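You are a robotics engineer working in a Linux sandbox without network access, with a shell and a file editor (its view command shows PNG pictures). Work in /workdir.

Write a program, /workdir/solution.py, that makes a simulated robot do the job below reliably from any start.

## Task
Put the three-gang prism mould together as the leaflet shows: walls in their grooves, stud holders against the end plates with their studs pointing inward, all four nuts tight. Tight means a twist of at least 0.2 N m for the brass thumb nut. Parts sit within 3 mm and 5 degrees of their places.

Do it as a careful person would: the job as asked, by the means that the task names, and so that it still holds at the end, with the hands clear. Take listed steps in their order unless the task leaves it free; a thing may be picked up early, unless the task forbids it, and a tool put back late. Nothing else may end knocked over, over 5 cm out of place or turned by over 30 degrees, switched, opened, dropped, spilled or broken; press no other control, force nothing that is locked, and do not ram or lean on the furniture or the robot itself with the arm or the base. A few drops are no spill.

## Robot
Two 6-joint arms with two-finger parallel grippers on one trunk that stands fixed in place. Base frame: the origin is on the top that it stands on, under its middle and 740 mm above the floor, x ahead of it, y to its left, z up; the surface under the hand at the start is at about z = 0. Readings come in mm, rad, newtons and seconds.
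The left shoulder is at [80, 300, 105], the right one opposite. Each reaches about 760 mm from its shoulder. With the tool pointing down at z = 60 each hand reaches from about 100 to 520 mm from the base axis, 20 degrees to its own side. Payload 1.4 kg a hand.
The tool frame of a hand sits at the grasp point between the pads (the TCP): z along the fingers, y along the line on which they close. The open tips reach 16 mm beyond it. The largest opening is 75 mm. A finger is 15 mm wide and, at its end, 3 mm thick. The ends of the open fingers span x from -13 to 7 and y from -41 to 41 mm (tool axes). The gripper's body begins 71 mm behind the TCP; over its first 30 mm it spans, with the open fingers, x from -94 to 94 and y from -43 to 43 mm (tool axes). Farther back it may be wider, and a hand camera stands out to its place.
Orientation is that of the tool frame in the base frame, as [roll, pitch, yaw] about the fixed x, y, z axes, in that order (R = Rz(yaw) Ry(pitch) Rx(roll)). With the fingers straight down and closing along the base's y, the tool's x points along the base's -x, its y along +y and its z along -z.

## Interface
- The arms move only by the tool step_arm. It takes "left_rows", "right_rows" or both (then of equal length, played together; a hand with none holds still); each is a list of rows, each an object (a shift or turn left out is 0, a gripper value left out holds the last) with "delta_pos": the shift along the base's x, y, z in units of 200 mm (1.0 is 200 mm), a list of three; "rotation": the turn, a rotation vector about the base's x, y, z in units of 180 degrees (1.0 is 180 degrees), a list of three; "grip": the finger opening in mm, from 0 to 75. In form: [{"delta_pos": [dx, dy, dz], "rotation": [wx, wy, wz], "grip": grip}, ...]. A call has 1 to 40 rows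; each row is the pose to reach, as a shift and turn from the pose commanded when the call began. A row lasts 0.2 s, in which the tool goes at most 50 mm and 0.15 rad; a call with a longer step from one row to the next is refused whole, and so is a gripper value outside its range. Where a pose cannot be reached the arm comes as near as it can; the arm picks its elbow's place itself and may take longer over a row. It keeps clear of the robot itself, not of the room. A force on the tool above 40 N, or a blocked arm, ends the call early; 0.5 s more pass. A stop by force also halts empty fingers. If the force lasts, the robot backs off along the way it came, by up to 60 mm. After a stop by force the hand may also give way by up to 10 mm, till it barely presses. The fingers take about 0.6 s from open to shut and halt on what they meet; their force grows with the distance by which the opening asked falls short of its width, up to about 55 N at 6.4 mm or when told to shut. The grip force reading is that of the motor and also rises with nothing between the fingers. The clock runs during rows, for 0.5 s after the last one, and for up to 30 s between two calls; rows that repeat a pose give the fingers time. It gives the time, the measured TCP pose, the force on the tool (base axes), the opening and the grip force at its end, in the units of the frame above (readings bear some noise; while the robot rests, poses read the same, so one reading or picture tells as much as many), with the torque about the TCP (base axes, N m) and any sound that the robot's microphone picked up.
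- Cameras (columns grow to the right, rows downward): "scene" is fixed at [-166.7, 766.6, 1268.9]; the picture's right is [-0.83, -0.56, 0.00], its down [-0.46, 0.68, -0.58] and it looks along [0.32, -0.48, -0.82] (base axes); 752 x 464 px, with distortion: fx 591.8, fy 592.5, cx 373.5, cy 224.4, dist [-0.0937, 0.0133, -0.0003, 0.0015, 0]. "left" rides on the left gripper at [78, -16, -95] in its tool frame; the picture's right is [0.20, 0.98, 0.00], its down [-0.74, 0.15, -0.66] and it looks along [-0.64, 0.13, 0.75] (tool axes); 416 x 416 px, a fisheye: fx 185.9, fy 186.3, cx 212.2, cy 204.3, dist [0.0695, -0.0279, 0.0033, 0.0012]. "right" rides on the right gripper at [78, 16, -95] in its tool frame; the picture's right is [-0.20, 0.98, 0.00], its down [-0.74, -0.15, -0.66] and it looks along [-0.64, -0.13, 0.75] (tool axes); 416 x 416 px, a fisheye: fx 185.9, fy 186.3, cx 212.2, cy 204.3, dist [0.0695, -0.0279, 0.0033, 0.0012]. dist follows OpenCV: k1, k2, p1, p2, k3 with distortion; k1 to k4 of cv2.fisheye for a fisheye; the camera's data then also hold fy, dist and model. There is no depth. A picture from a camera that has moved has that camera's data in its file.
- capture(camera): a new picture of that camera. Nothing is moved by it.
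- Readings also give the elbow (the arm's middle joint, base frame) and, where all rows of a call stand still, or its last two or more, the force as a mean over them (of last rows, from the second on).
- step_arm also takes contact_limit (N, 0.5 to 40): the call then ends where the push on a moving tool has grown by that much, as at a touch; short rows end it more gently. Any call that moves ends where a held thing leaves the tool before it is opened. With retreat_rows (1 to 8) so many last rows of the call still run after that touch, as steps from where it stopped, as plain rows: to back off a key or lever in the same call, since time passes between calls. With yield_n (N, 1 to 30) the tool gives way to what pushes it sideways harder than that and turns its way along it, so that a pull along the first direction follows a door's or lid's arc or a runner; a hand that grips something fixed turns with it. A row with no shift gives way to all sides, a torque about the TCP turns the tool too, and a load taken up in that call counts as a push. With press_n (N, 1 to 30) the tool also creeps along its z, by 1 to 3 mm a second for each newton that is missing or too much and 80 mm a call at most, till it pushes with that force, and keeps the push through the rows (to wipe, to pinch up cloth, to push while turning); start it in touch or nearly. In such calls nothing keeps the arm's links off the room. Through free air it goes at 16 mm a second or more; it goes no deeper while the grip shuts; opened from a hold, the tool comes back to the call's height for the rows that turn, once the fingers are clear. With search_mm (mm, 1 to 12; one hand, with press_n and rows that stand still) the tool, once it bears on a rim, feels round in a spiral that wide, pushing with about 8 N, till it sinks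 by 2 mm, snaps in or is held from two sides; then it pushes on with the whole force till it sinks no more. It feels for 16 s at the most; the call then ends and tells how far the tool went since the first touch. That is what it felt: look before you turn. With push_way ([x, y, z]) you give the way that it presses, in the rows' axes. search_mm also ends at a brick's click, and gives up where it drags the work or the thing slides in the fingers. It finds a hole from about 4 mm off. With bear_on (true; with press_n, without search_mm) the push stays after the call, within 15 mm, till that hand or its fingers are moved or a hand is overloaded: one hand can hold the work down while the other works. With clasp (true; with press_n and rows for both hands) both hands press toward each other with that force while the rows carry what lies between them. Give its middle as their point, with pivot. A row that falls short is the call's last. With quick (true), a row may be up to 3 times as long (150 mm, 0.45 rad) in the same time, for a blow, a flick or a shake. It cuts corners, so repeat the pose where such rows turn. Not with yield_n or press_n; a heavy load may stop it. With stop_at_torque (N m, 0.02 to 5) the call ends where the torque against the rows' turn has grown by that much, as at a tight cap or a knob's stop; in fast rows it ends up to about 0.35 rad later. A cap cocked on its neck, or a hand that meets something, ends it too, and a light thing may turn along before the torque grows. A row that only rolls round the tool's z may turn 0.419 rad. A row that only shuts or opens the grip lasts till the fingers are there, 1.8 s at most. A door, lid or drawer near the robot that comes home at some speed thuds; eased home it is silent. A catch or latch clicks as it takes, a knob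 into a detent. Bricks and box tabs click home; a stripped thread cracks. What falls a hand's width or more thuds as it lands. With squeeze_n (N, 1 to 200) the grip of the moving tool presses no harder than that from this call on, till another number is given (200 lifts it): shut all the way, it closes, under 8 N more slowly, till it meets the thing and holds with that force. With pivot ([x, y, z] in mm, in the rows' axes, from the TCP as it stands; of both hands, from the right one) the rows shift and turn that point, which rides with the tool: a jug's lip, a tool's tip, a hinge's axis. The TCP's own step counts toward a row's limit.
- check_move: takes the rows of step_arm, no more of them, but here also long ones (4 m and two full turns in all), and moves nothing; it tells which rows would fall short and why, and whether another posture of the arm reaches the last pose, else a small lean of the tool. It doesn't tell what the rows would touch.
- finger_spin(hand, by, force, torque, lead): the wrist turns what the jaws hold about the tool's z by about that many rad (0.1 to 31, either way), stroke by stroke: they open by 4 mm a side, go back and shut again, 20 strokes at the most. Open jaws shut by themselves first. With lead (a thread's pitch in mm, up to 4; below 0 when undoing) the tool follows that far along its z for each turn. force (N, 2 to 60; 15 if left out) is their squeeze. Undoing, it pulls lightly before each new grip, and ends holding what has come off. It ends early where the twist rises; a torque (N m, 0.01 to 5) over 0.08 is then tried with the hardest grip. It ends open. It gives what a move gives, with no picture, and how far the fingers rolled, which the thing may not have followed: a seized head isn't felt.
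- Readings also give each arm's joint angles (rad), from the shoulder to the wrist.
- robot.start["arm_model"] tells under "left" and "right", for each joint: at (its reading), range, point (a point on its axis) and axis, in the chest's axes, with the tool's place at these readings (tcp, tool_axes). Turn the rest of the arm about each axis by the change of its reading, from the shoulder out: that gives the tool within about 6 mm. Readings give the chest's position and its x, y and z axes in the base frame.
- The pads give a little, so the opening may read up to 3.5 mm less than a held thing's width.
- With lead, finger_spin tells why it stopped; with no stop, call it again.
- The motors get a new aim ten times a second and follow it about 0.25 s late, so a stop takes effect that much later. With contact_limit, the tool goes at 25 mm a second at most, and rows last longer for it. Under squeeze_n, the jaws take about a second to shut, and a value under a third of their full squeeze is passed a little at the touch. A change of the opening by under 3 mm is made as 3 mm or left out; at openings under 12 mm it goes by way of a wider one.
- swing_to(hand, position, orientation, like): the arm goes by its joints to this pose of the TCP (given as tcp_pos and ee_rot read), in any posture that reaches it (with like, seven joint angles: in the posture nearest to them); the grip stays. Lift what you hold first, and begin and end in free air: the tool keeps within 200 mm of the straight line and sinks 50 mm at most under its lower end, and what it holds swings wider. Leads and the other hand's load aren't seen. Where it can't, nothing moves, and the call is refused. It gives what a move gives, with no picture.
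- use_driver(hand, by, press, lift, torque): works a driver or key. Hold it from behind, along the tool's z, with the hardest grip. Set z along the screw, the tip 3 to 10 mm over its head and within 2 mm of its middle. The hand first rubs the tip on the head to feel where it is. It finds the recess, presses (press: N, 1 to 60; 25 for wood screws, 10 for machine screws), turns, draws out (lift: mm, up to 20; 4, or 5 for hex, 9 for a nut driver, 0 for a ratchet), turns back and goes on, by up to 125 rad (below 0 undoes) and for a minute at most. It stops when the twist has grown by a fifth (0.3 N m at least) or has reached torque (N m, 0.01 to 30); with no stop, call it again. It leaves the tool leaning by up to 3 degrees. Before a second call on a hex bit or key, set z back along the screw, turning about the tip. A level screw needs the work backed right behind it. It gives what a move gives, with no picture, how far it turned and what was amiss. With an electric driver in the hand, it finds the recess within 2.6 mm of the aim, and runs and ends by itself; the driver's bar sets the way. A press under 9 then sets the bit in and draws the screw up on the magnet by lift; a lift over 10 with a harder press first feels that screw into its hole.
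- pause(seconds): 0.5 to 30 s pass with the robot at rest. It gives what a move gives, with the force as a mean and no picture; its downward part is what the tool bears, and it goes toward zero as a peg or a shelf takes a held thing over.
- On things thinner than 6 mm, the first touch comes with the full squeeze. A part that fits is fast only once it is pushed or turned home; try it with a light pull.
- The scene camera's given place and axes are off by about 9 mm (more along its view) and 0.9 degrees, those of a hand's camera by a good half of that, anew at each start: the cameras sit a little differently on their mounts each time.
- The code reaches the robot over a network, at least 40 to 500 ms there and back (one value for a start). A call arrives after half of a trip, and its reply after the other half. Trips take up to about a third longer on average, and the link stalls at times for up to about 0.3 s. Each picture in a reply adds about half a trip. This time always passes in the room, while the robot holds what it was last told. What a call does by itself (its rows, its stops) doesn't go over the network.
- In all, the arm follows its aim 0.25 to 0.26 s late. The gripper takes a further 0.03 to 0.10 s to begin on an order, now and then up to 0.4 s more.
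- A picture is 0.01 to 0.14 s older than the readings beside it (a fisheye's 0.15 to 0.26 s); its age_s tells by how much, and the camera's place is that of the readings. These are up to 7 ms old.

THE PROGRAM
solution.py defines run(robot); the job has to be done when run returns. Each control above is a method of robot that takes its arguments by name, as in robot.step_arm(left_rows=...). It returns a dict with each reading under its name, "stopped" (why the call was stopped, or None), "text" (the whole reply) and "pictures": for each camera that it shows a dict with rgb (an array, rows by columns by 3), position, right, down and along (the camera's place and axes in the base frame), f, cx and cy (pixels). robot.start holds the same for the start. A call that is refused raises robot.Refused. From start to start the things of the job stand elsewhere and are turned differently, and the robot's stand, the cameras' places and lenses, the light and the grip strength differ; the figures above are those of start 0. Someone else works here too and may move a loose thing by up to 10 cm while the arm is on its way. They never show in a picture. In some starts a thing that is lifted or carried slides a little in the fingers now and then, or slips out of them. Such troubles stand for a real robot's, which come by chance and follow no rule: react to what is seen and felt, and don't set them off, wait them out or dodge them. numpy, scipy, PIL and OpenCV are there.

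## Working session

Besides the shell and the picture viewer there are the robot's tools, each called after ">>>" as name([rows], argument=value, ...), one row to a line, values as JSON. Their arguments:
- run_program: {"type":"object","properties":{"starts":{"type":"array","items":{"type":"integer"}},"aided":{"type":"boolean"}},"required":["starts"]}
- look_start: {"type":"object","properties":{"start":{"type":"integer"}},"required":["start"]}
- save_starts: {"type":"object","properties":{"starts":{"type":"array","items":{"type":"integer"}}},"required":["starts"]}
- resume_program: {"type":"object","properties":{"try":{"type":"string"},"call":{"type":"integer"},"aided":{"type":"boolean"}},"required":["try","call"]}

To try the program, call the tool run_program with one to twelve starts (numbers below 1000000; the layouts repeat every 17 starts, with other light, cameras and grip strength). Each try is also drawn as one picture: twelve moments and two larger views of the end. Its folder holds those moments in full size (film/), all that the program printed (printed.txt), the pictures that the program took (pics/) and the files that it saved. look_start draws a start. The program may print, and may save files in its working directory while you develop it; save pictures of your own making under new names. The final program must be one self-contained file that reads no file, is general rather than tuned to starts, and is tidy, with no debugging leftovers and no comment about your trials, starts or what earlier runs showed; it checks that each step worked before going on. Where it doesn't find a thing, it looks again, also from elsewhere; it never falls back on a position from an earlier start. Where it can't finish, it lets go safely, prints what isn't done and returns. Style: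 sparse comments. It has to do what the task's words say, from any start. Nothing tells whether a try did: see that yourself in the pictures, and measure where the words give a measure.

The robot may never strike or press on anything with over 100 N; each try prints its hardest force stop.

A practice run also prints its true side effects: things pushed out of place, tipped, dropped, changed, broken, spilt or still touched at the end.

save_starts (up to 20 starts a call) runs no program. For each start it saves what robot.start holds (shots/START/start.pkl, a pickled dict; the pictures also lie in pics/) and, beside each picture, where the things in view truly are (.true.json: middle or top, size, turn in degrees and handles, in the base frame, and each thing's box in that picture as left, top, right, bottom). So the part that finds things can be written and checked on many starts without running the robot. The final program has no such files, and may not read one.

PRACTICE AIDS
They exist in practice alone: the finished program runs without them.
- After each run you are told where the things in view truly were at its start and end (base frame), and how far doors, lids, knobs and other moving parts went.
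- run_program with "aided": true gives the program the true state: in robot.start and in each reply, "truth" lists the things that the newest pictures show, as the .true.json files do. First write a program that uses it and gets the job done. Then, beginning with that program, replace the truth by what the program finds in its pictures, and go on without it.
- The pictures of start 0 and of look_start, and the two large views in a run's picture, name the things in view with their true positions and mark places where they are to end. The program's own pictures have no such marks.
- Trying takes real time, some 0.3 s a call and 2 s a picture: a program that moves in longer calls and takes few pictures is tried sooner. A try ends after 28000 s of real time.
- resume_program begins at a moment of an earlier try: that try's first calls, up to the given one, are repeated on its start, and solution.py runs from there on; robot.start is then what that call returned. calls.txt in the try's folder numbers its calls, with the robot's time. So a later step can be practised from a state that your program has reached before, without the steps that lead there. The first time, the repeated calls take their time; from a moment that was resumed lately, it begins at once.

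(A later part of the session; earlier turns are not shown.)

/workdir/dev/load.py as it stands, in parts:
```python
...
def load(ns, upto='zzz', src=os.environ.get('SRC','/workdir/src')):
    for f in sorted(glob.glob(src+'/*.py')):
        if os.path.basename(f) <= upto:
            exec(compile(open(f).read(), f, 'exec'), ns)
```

View /workdir/tmp/ends.png

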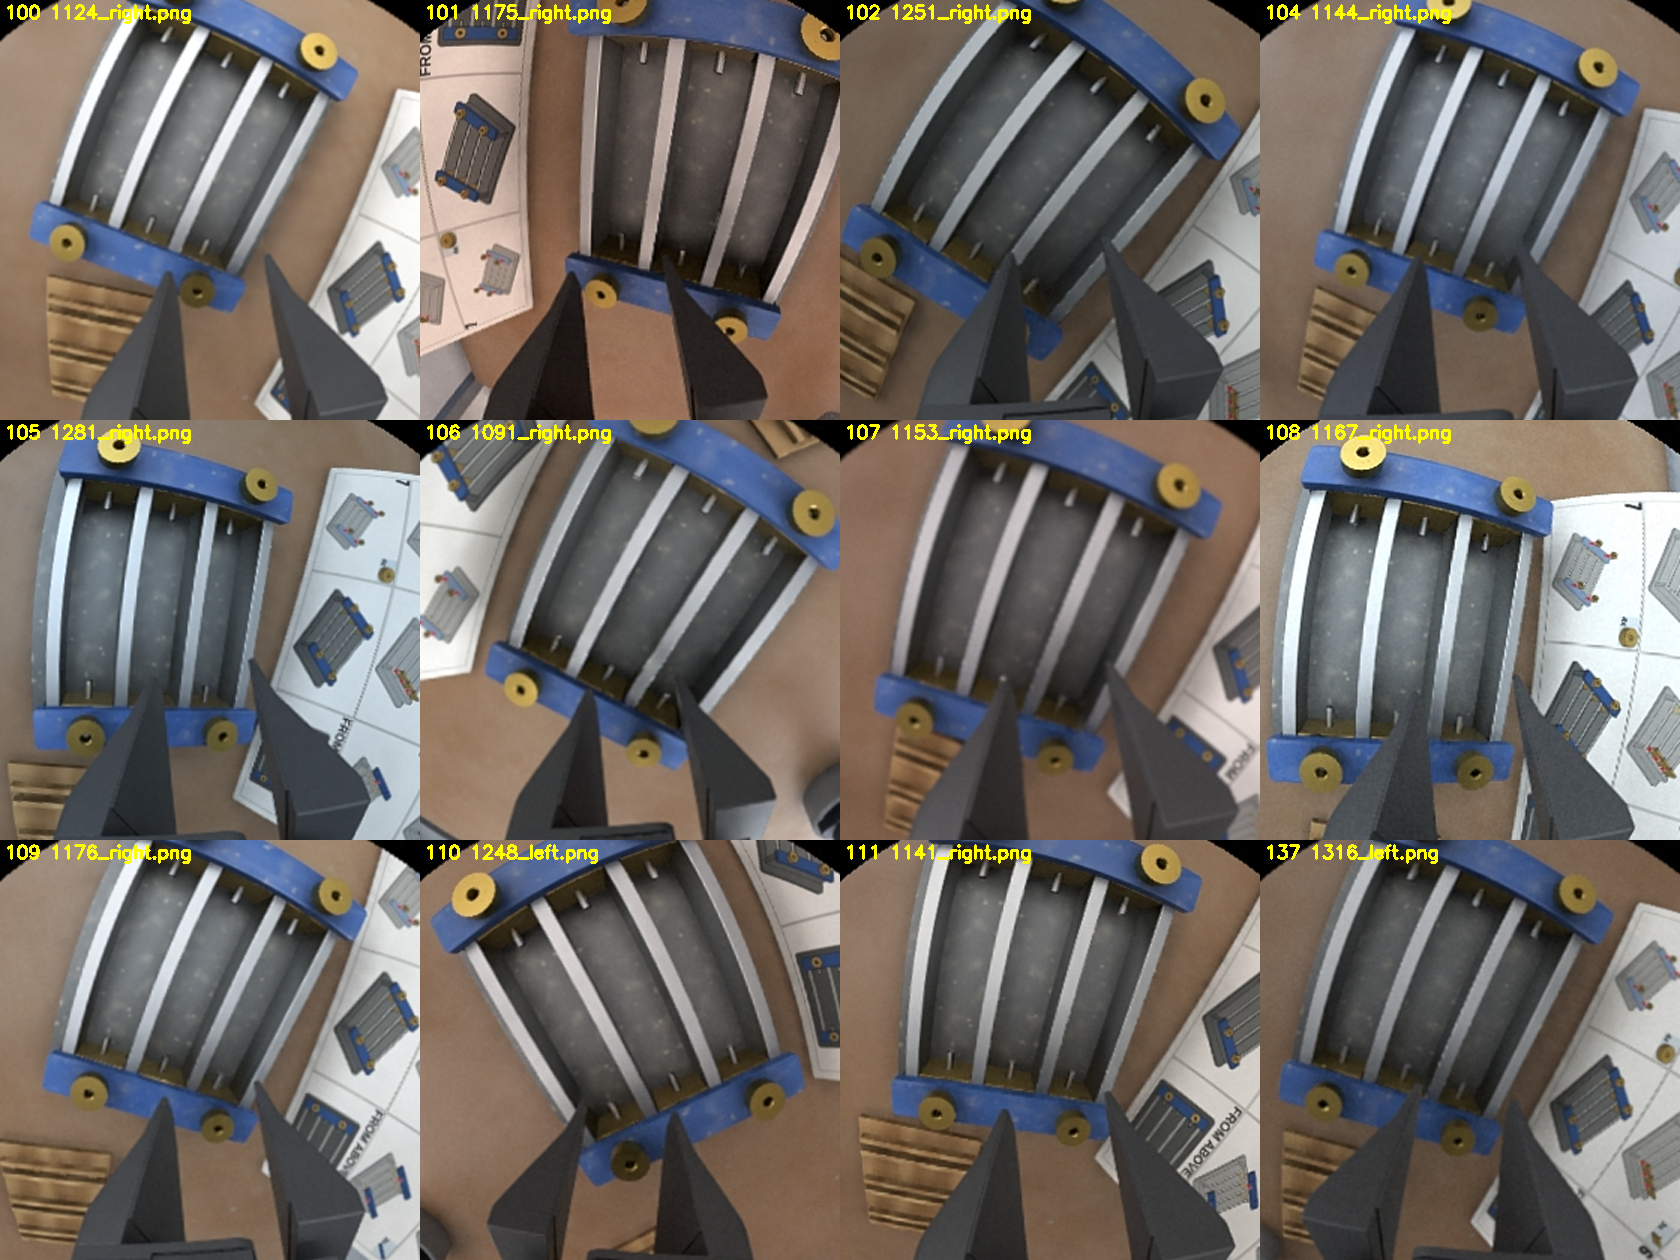

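View /workdir/tmp/ends2.png

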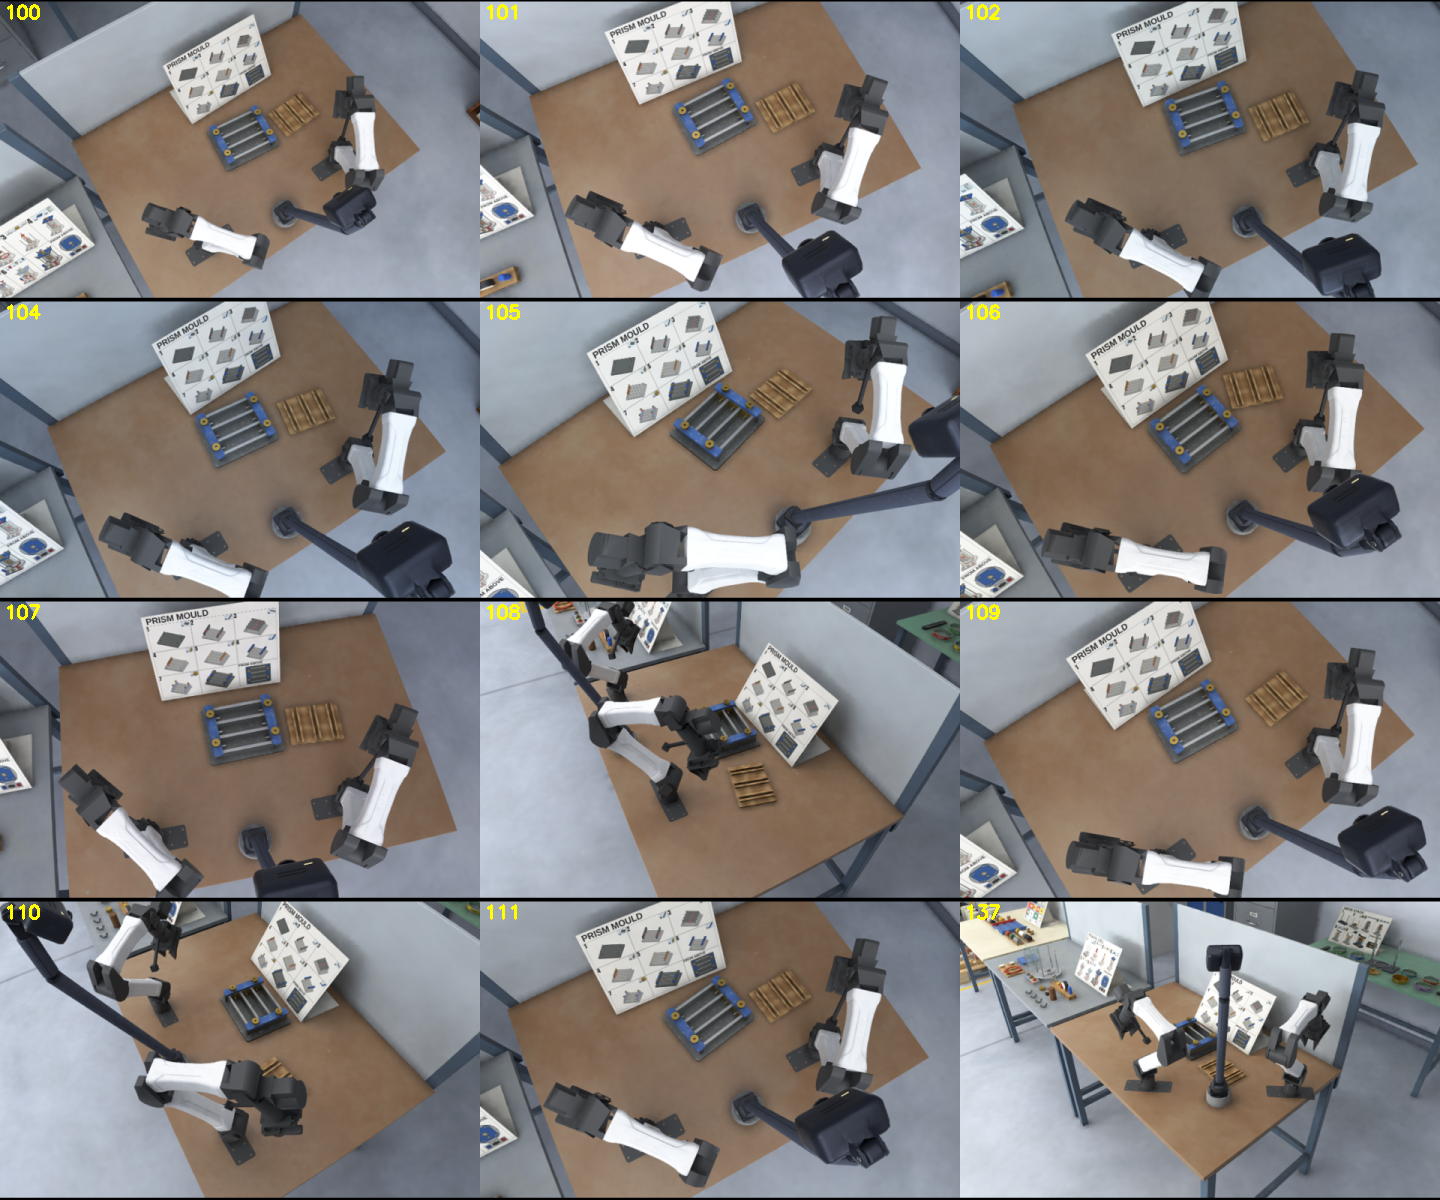

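```bash
cd /workdir; grep -v -E "^[0-9]+ [0-9.]+ s [a-z_]+$" runs/056_start110/calls.txt | head -5; cat > tmp/high.py <<'E'
import json, glob, os, sys, numpy as np
for d in sorted(glob.glob('runs/%s_start*' % sys.argv[1])):
    fs = sorted(glob.glob(d + '/pics/*.json'), key=lambda f: int(os.path.basename(f).split('_')[0]))
    fs = [f for f in fs if not os.path.basename(f).startswith('000')]
    caps = [l.split() for l in open(d + '/calls.txt') if l.strip().endswith('capture')]
    z = np.array([json.load(open(f))['position'][2] for f in fs])
    low = np.flatnonzero(z[12:] < 150)[0] + 12
    print(os.path.basename(d), len(fs), len(caps), 'first low', caps[low][1], ' '.join('%s@%.0fs(z%d)' % (os.path.basename(fs[i]).split('_')[0], float(caps[i][1]), z[i]) for i in range(low, len(fs)) if z[i] > 215))
E
python3 tmp/high.py 056; grep -h -E "TROUBLE" runs/052_start*/log.txt | cut -c1-90 | head -20
```

```text
056_start100 250 250 first low 78.5 050@82s(z250) 058@95s(z223) 061@98s(z227) 063@102s(z236) 066@104s(z248) 068@109s(z285) 071@112s(z299) 073@116s(z254) 077@122s(z339) 079@125s(z275) 082@130s(z286) 084@135s(z249) 087@140s(z245) 091@151s(z319) 096@162s(z251) 099@168s(z283) 101@171s(z311) 105@179s(z239) 107@183s(z283) 112@194s(z243) 117@203s(z248) 120@237s(z269) 122@242s(z339) 126@250s(z293) 128@255s(z256) 131@261s(z294) 134@266s(z257) 136@270s(z256) 139@279s(z322) 607@1069s(z230) 620@1092s(z233) 622@1095s(z222) 624@1098s(z215) 631@1111s(z217) 671@1184s(z218) 677@1218s(z310) 718@1318s(z216) 914@1751s(z216) 1095@2137s(z217) 1110@2165s(z217) 1124@2188s(z265)
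056_start101 264 264 first low 82.8 051@87s(z260) 054@93s(z255) 056@96s(z247) 064@110s(z240) 070@122s(z299) 074@130s(z242) 076@133s(z260) 080@139s(z284) 082@142s(z267) 085@149s(z236) 089@158s(z247) 091@161s(z261) 095@168s(z226) 099@175s(z249) 103@183s(z278) 105@188s(z344) 108@196s(z260) 110@205s(z233) 114@213s(z271) 116@218s(z236) 649@1113s(z246) 722@1253s(z227) 1175@2200s(z224)
056_start102 272 272 first low 76.2 052@96s(z230) 055@100s(z267) 063@114s(z270) 065@117s(z246) 068@122s(z278) 070@128s(z278) 073@135s(z289) 078@145s(z302) 082@155s(z252) 085@162s(z294) 088@166s(z240) 090@169s(z264) 092@174s(z277) 095@181s(z267) 099@192s(z240) 101@200s(z245) 104@205s(z319) 108@218s(z252) 112@228s(z241) 116@237s(z270) 118@243s(z238) 121@250s(z292) 717@1413s(z237) 773@1522s(z252) 1251@2588s(z226)
056_start104 261 261 first low 74.6 047@84s(z248) 055@95s(z237) 057@99s(z237) 060@102s(z254) 062@106s(z231) 067@115s(z267) 070@118s(z254) 073@124s(z237) 076@128s(z268) 079@133s(z295) 081@138s(z334) 084@142s(z277) 088@150s(z273) 090@154s(z261) 094@166s(z268) 097@174s(z279) 099@180s(z219) 102@185s(z243) 104@190s(z260) 107@198s(z280) 111@209s(z279) 113@215s(z236) 639@1159s(z257) 701@1269s(z232) 1144@2230s(z253)
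056_start105 276 276 first low 197.2 673@1034s(z239) 689@1052s(z242) 740@1127s(z230) 1281@2136s(z244)
056_start106 240 240 first low 90.4 060@102s(z231) 066@110s(z217) 068@113s(z227) 071@117s(z258) 073@121s(z266) 076@124s(z247) 078@129s(z233) 081@136s(z246) 084@145s(z269) 089@153s(z218) 091@158s(z302) 096@169s(z265) 099@177s(z284) 102@186s(z270) 107@196s(z271) 110@200s(z337) 112@204s(z230) 114@207s(z248) 571@991s(z246) 588@1013s(z221) 650@1121s(z228) 1091@2058s(z223)
056_start107 272 272 first low 90.0 065@102s(z289) 067@104s(z329) 070@110s(z323) 074@118s(z283) 076@120s(z314) 081@128s(z324) 085@135s(z236) 087@139s(z257) 091@144s(z261) 095@152s(z265) 097@156s(z302) 101@162s(z240) 103@166s(z284) 106@174s(z268) 110@184s(z258) 114@194s(z289) 117@202s(z239) 120@240s(z307) 416@670s(z262) 418@674s(z292) 586@940s(z249) 650@1043s(z253) 655@1054s(z222) 693@1114s(z228) 702@1124s(z223) 725@1168s(z246) 757@1239s(z215) 1125@1955s(z216) 1153@2000s(z238)
056_start108 253 253 first low 107.2 066@119s(z294) 068@122s(z320) 071@126s(z284) 074@136s(z291) 076@143s(z286) 079@146s(z279) 083@156s(z318) 087@164s(z336) 091@173s(z278) 093@178s(z284) 096@182s(z318) 100@192s(z333) 102@195s(z310) 105@204s(z233) 110@215s(z269) 112@223s(z296) 116@232s(z291) 642@1243s(z220) 702@1354s(z261) 1167@2417s(z239)
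056_start109 249 249 first low 92.2 053@96s(z232) 056@102s(z247) 066@116s(z248) 070@124s(z274) 074@131s(z289) 076@134s(z273) 079@138s(z278) 081@144s(z324) 085@153s(z290) 087@157s(z273) 090@163s(z279) 092@168s(z252) 095@174s(z340) 099@184s(z243) 101@192s(z258) 106@204s(z225) 629@1130s(z226) 638@1148s(z246) 703@1265s(z229) 1176@2280s(z252)
056_start110 278 278 first low 240.8 398@658s(z215) 447@746s(z249) 639@1055s(z309) 704@1161s(z241) 786@1286s(z225) 799@1323s(z228) 801@1326s(z303) 841@1423s(z218) 1113@1965s(z232) 1219@2176s(z218)
056_start111 254 254 first low 232.1 626@954s(z286) 671@1028s(z235) 726@1106s(z259) 760@1188s(z215) 1104@1885s(z216) 1141@1937s(z255)
056_start137 274 274 first low 268.3 750@1296s(z219) 818@1429s(z230) 820@1431s(z217) 831@1449s(z218) 836@1462s(z249) 1316@2403s(z239)
[380 845s] TROUBLE stopped in row 4 (right hand): the held thing left the tool; the comman
[780 1756s] TROUBLE the stud holder is not where it was
[1014 2286s] TROUBLE stopped in row 5 (left hand): the held thing left the tool; the comma
[1185 2672s] TROUBLE stopped in row 1 (right hand): the held thing left the tool; the comm
[1263 2846s] TROUBLE a thumb nut does not catch its thread
[1351 3038s] TROUBLE a thumb nut does not catch its thread
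[1434 3221s] TROUBLE a thumb nut does not catch its thread
[1519 3407s] TROUBLE a thumb nut does not catch its thread
[1675 3815s] TROUBLE a thumb nut does not get tight
[1781 4113s] TROUBLE a thumb nut does not get tight
[1795 4141s] TROUBLE the fingers missed a thumb nut
[1899 4429s] TROUBLE a thumb nut does not get tight
[2003 4718s] TROUBLE a thumb nut does not get tight
[2017 4746s] TROUBLE the fingers missed a thumb nut
[541 976s] TROUBLE the stud holder does not go in
[788 1434s] TROUBLE stopped in row 1 (left hand): the held thing left the tool; the comman
[445 840s] TROUBLE there is no room to turn a stud holder over its bay
[350 660s] TROUBLE stopped in row 7 (left hand): the held thing left the tool; the command
[360 676s] TROUBLE the stud holder is not where it was
[191 388s] TROUBLE a place is out of the right arm's reach
```

```bash
cd /workdir; cat > tmp/cs.py <<'E'
import cv2, numpy as np, glob, os, sys
rows = []
for spec in sys.argv[1:]:
    run, a, b = spec.split(':'); d = 'runs/' + run
    fs = sorted(glob.glob(d + '/pics/*.png'), key=lambda f: int(os.path.basename(f).split('_')[0]))
    fs = [f for f in fs if int(a) <= int(os.path.basename(f).split('_')[0]) <= int(b)]
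    tiles = []
    for f in fs:
        im = cv2.resize(cv2.imread(f)[30:330, 60:360], (200, 200), interpolation=cv2.INTER_AREA)
        cv2.putText(im, run[-3:] + ' ' + os.path.basename(f)[:-4], (2, 12), 0, 0.45, (0, 255, 255), 1); tiles.append(im)
    tiles += [np.zeros((200, 200, 3), np.uint8)] * (-len(tiles) % 8)
    rows += [np.hstack(tiles[i:i + 8]) for i in range(0, len(tiles), 8)]
cv2.imwrite('tmp/cs.png', np.vstack(rows)); print(len(rows))
E
python3 tmp/cs.py 056_start107:385:440 056_start110:375:455 056_start110:765:815
```

```text
8
```

View /workdir/tmp/cs.png

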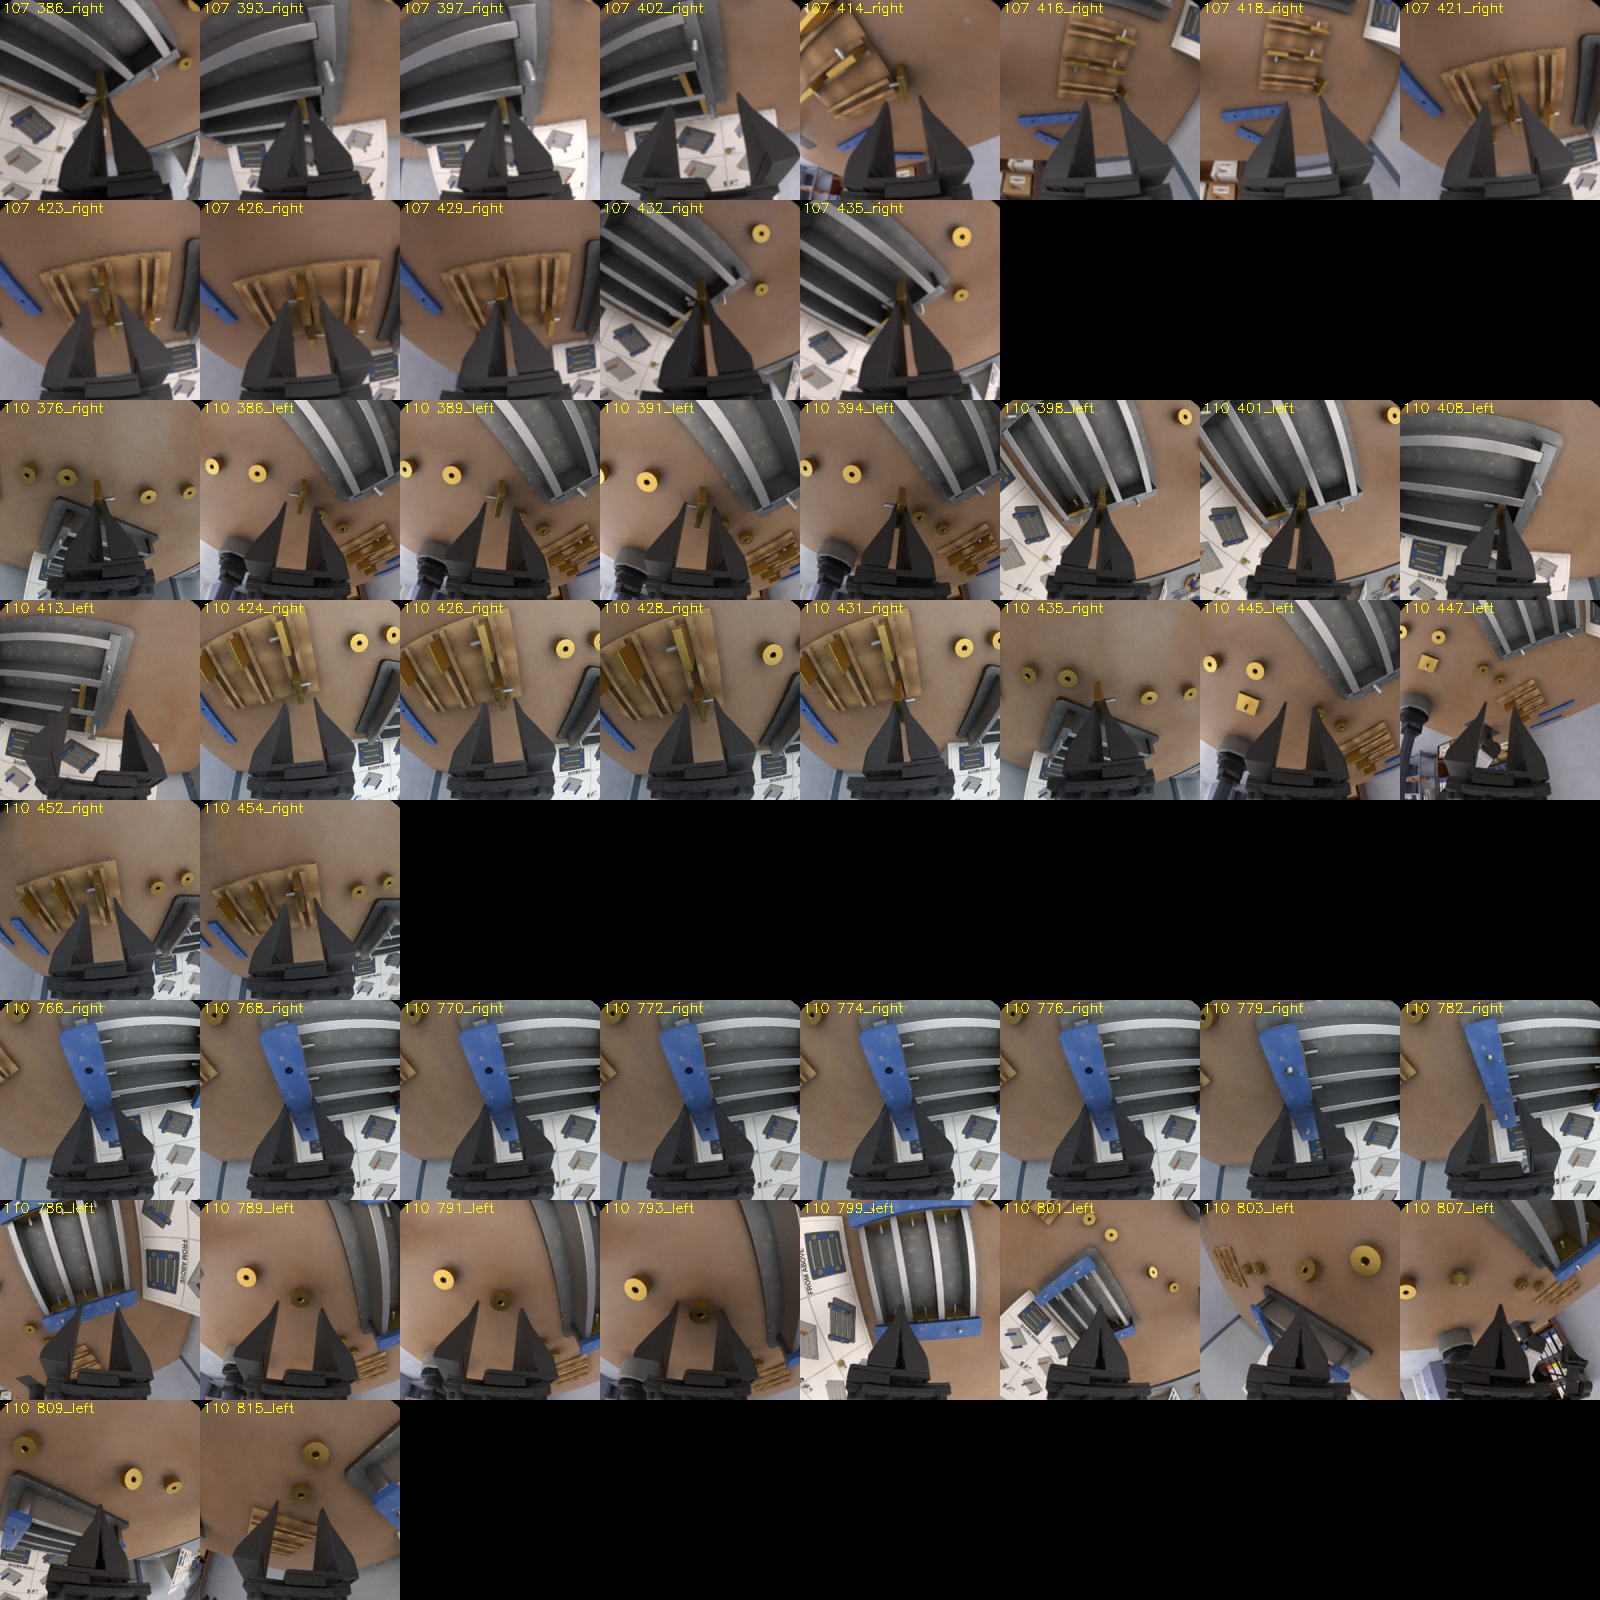

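```bash
cd /workdir; python3 tmp/cs.py 056_start100:600:682 056_start137:808:840 056_start106:562:592 056_start105:665:692
```

```text
8
```

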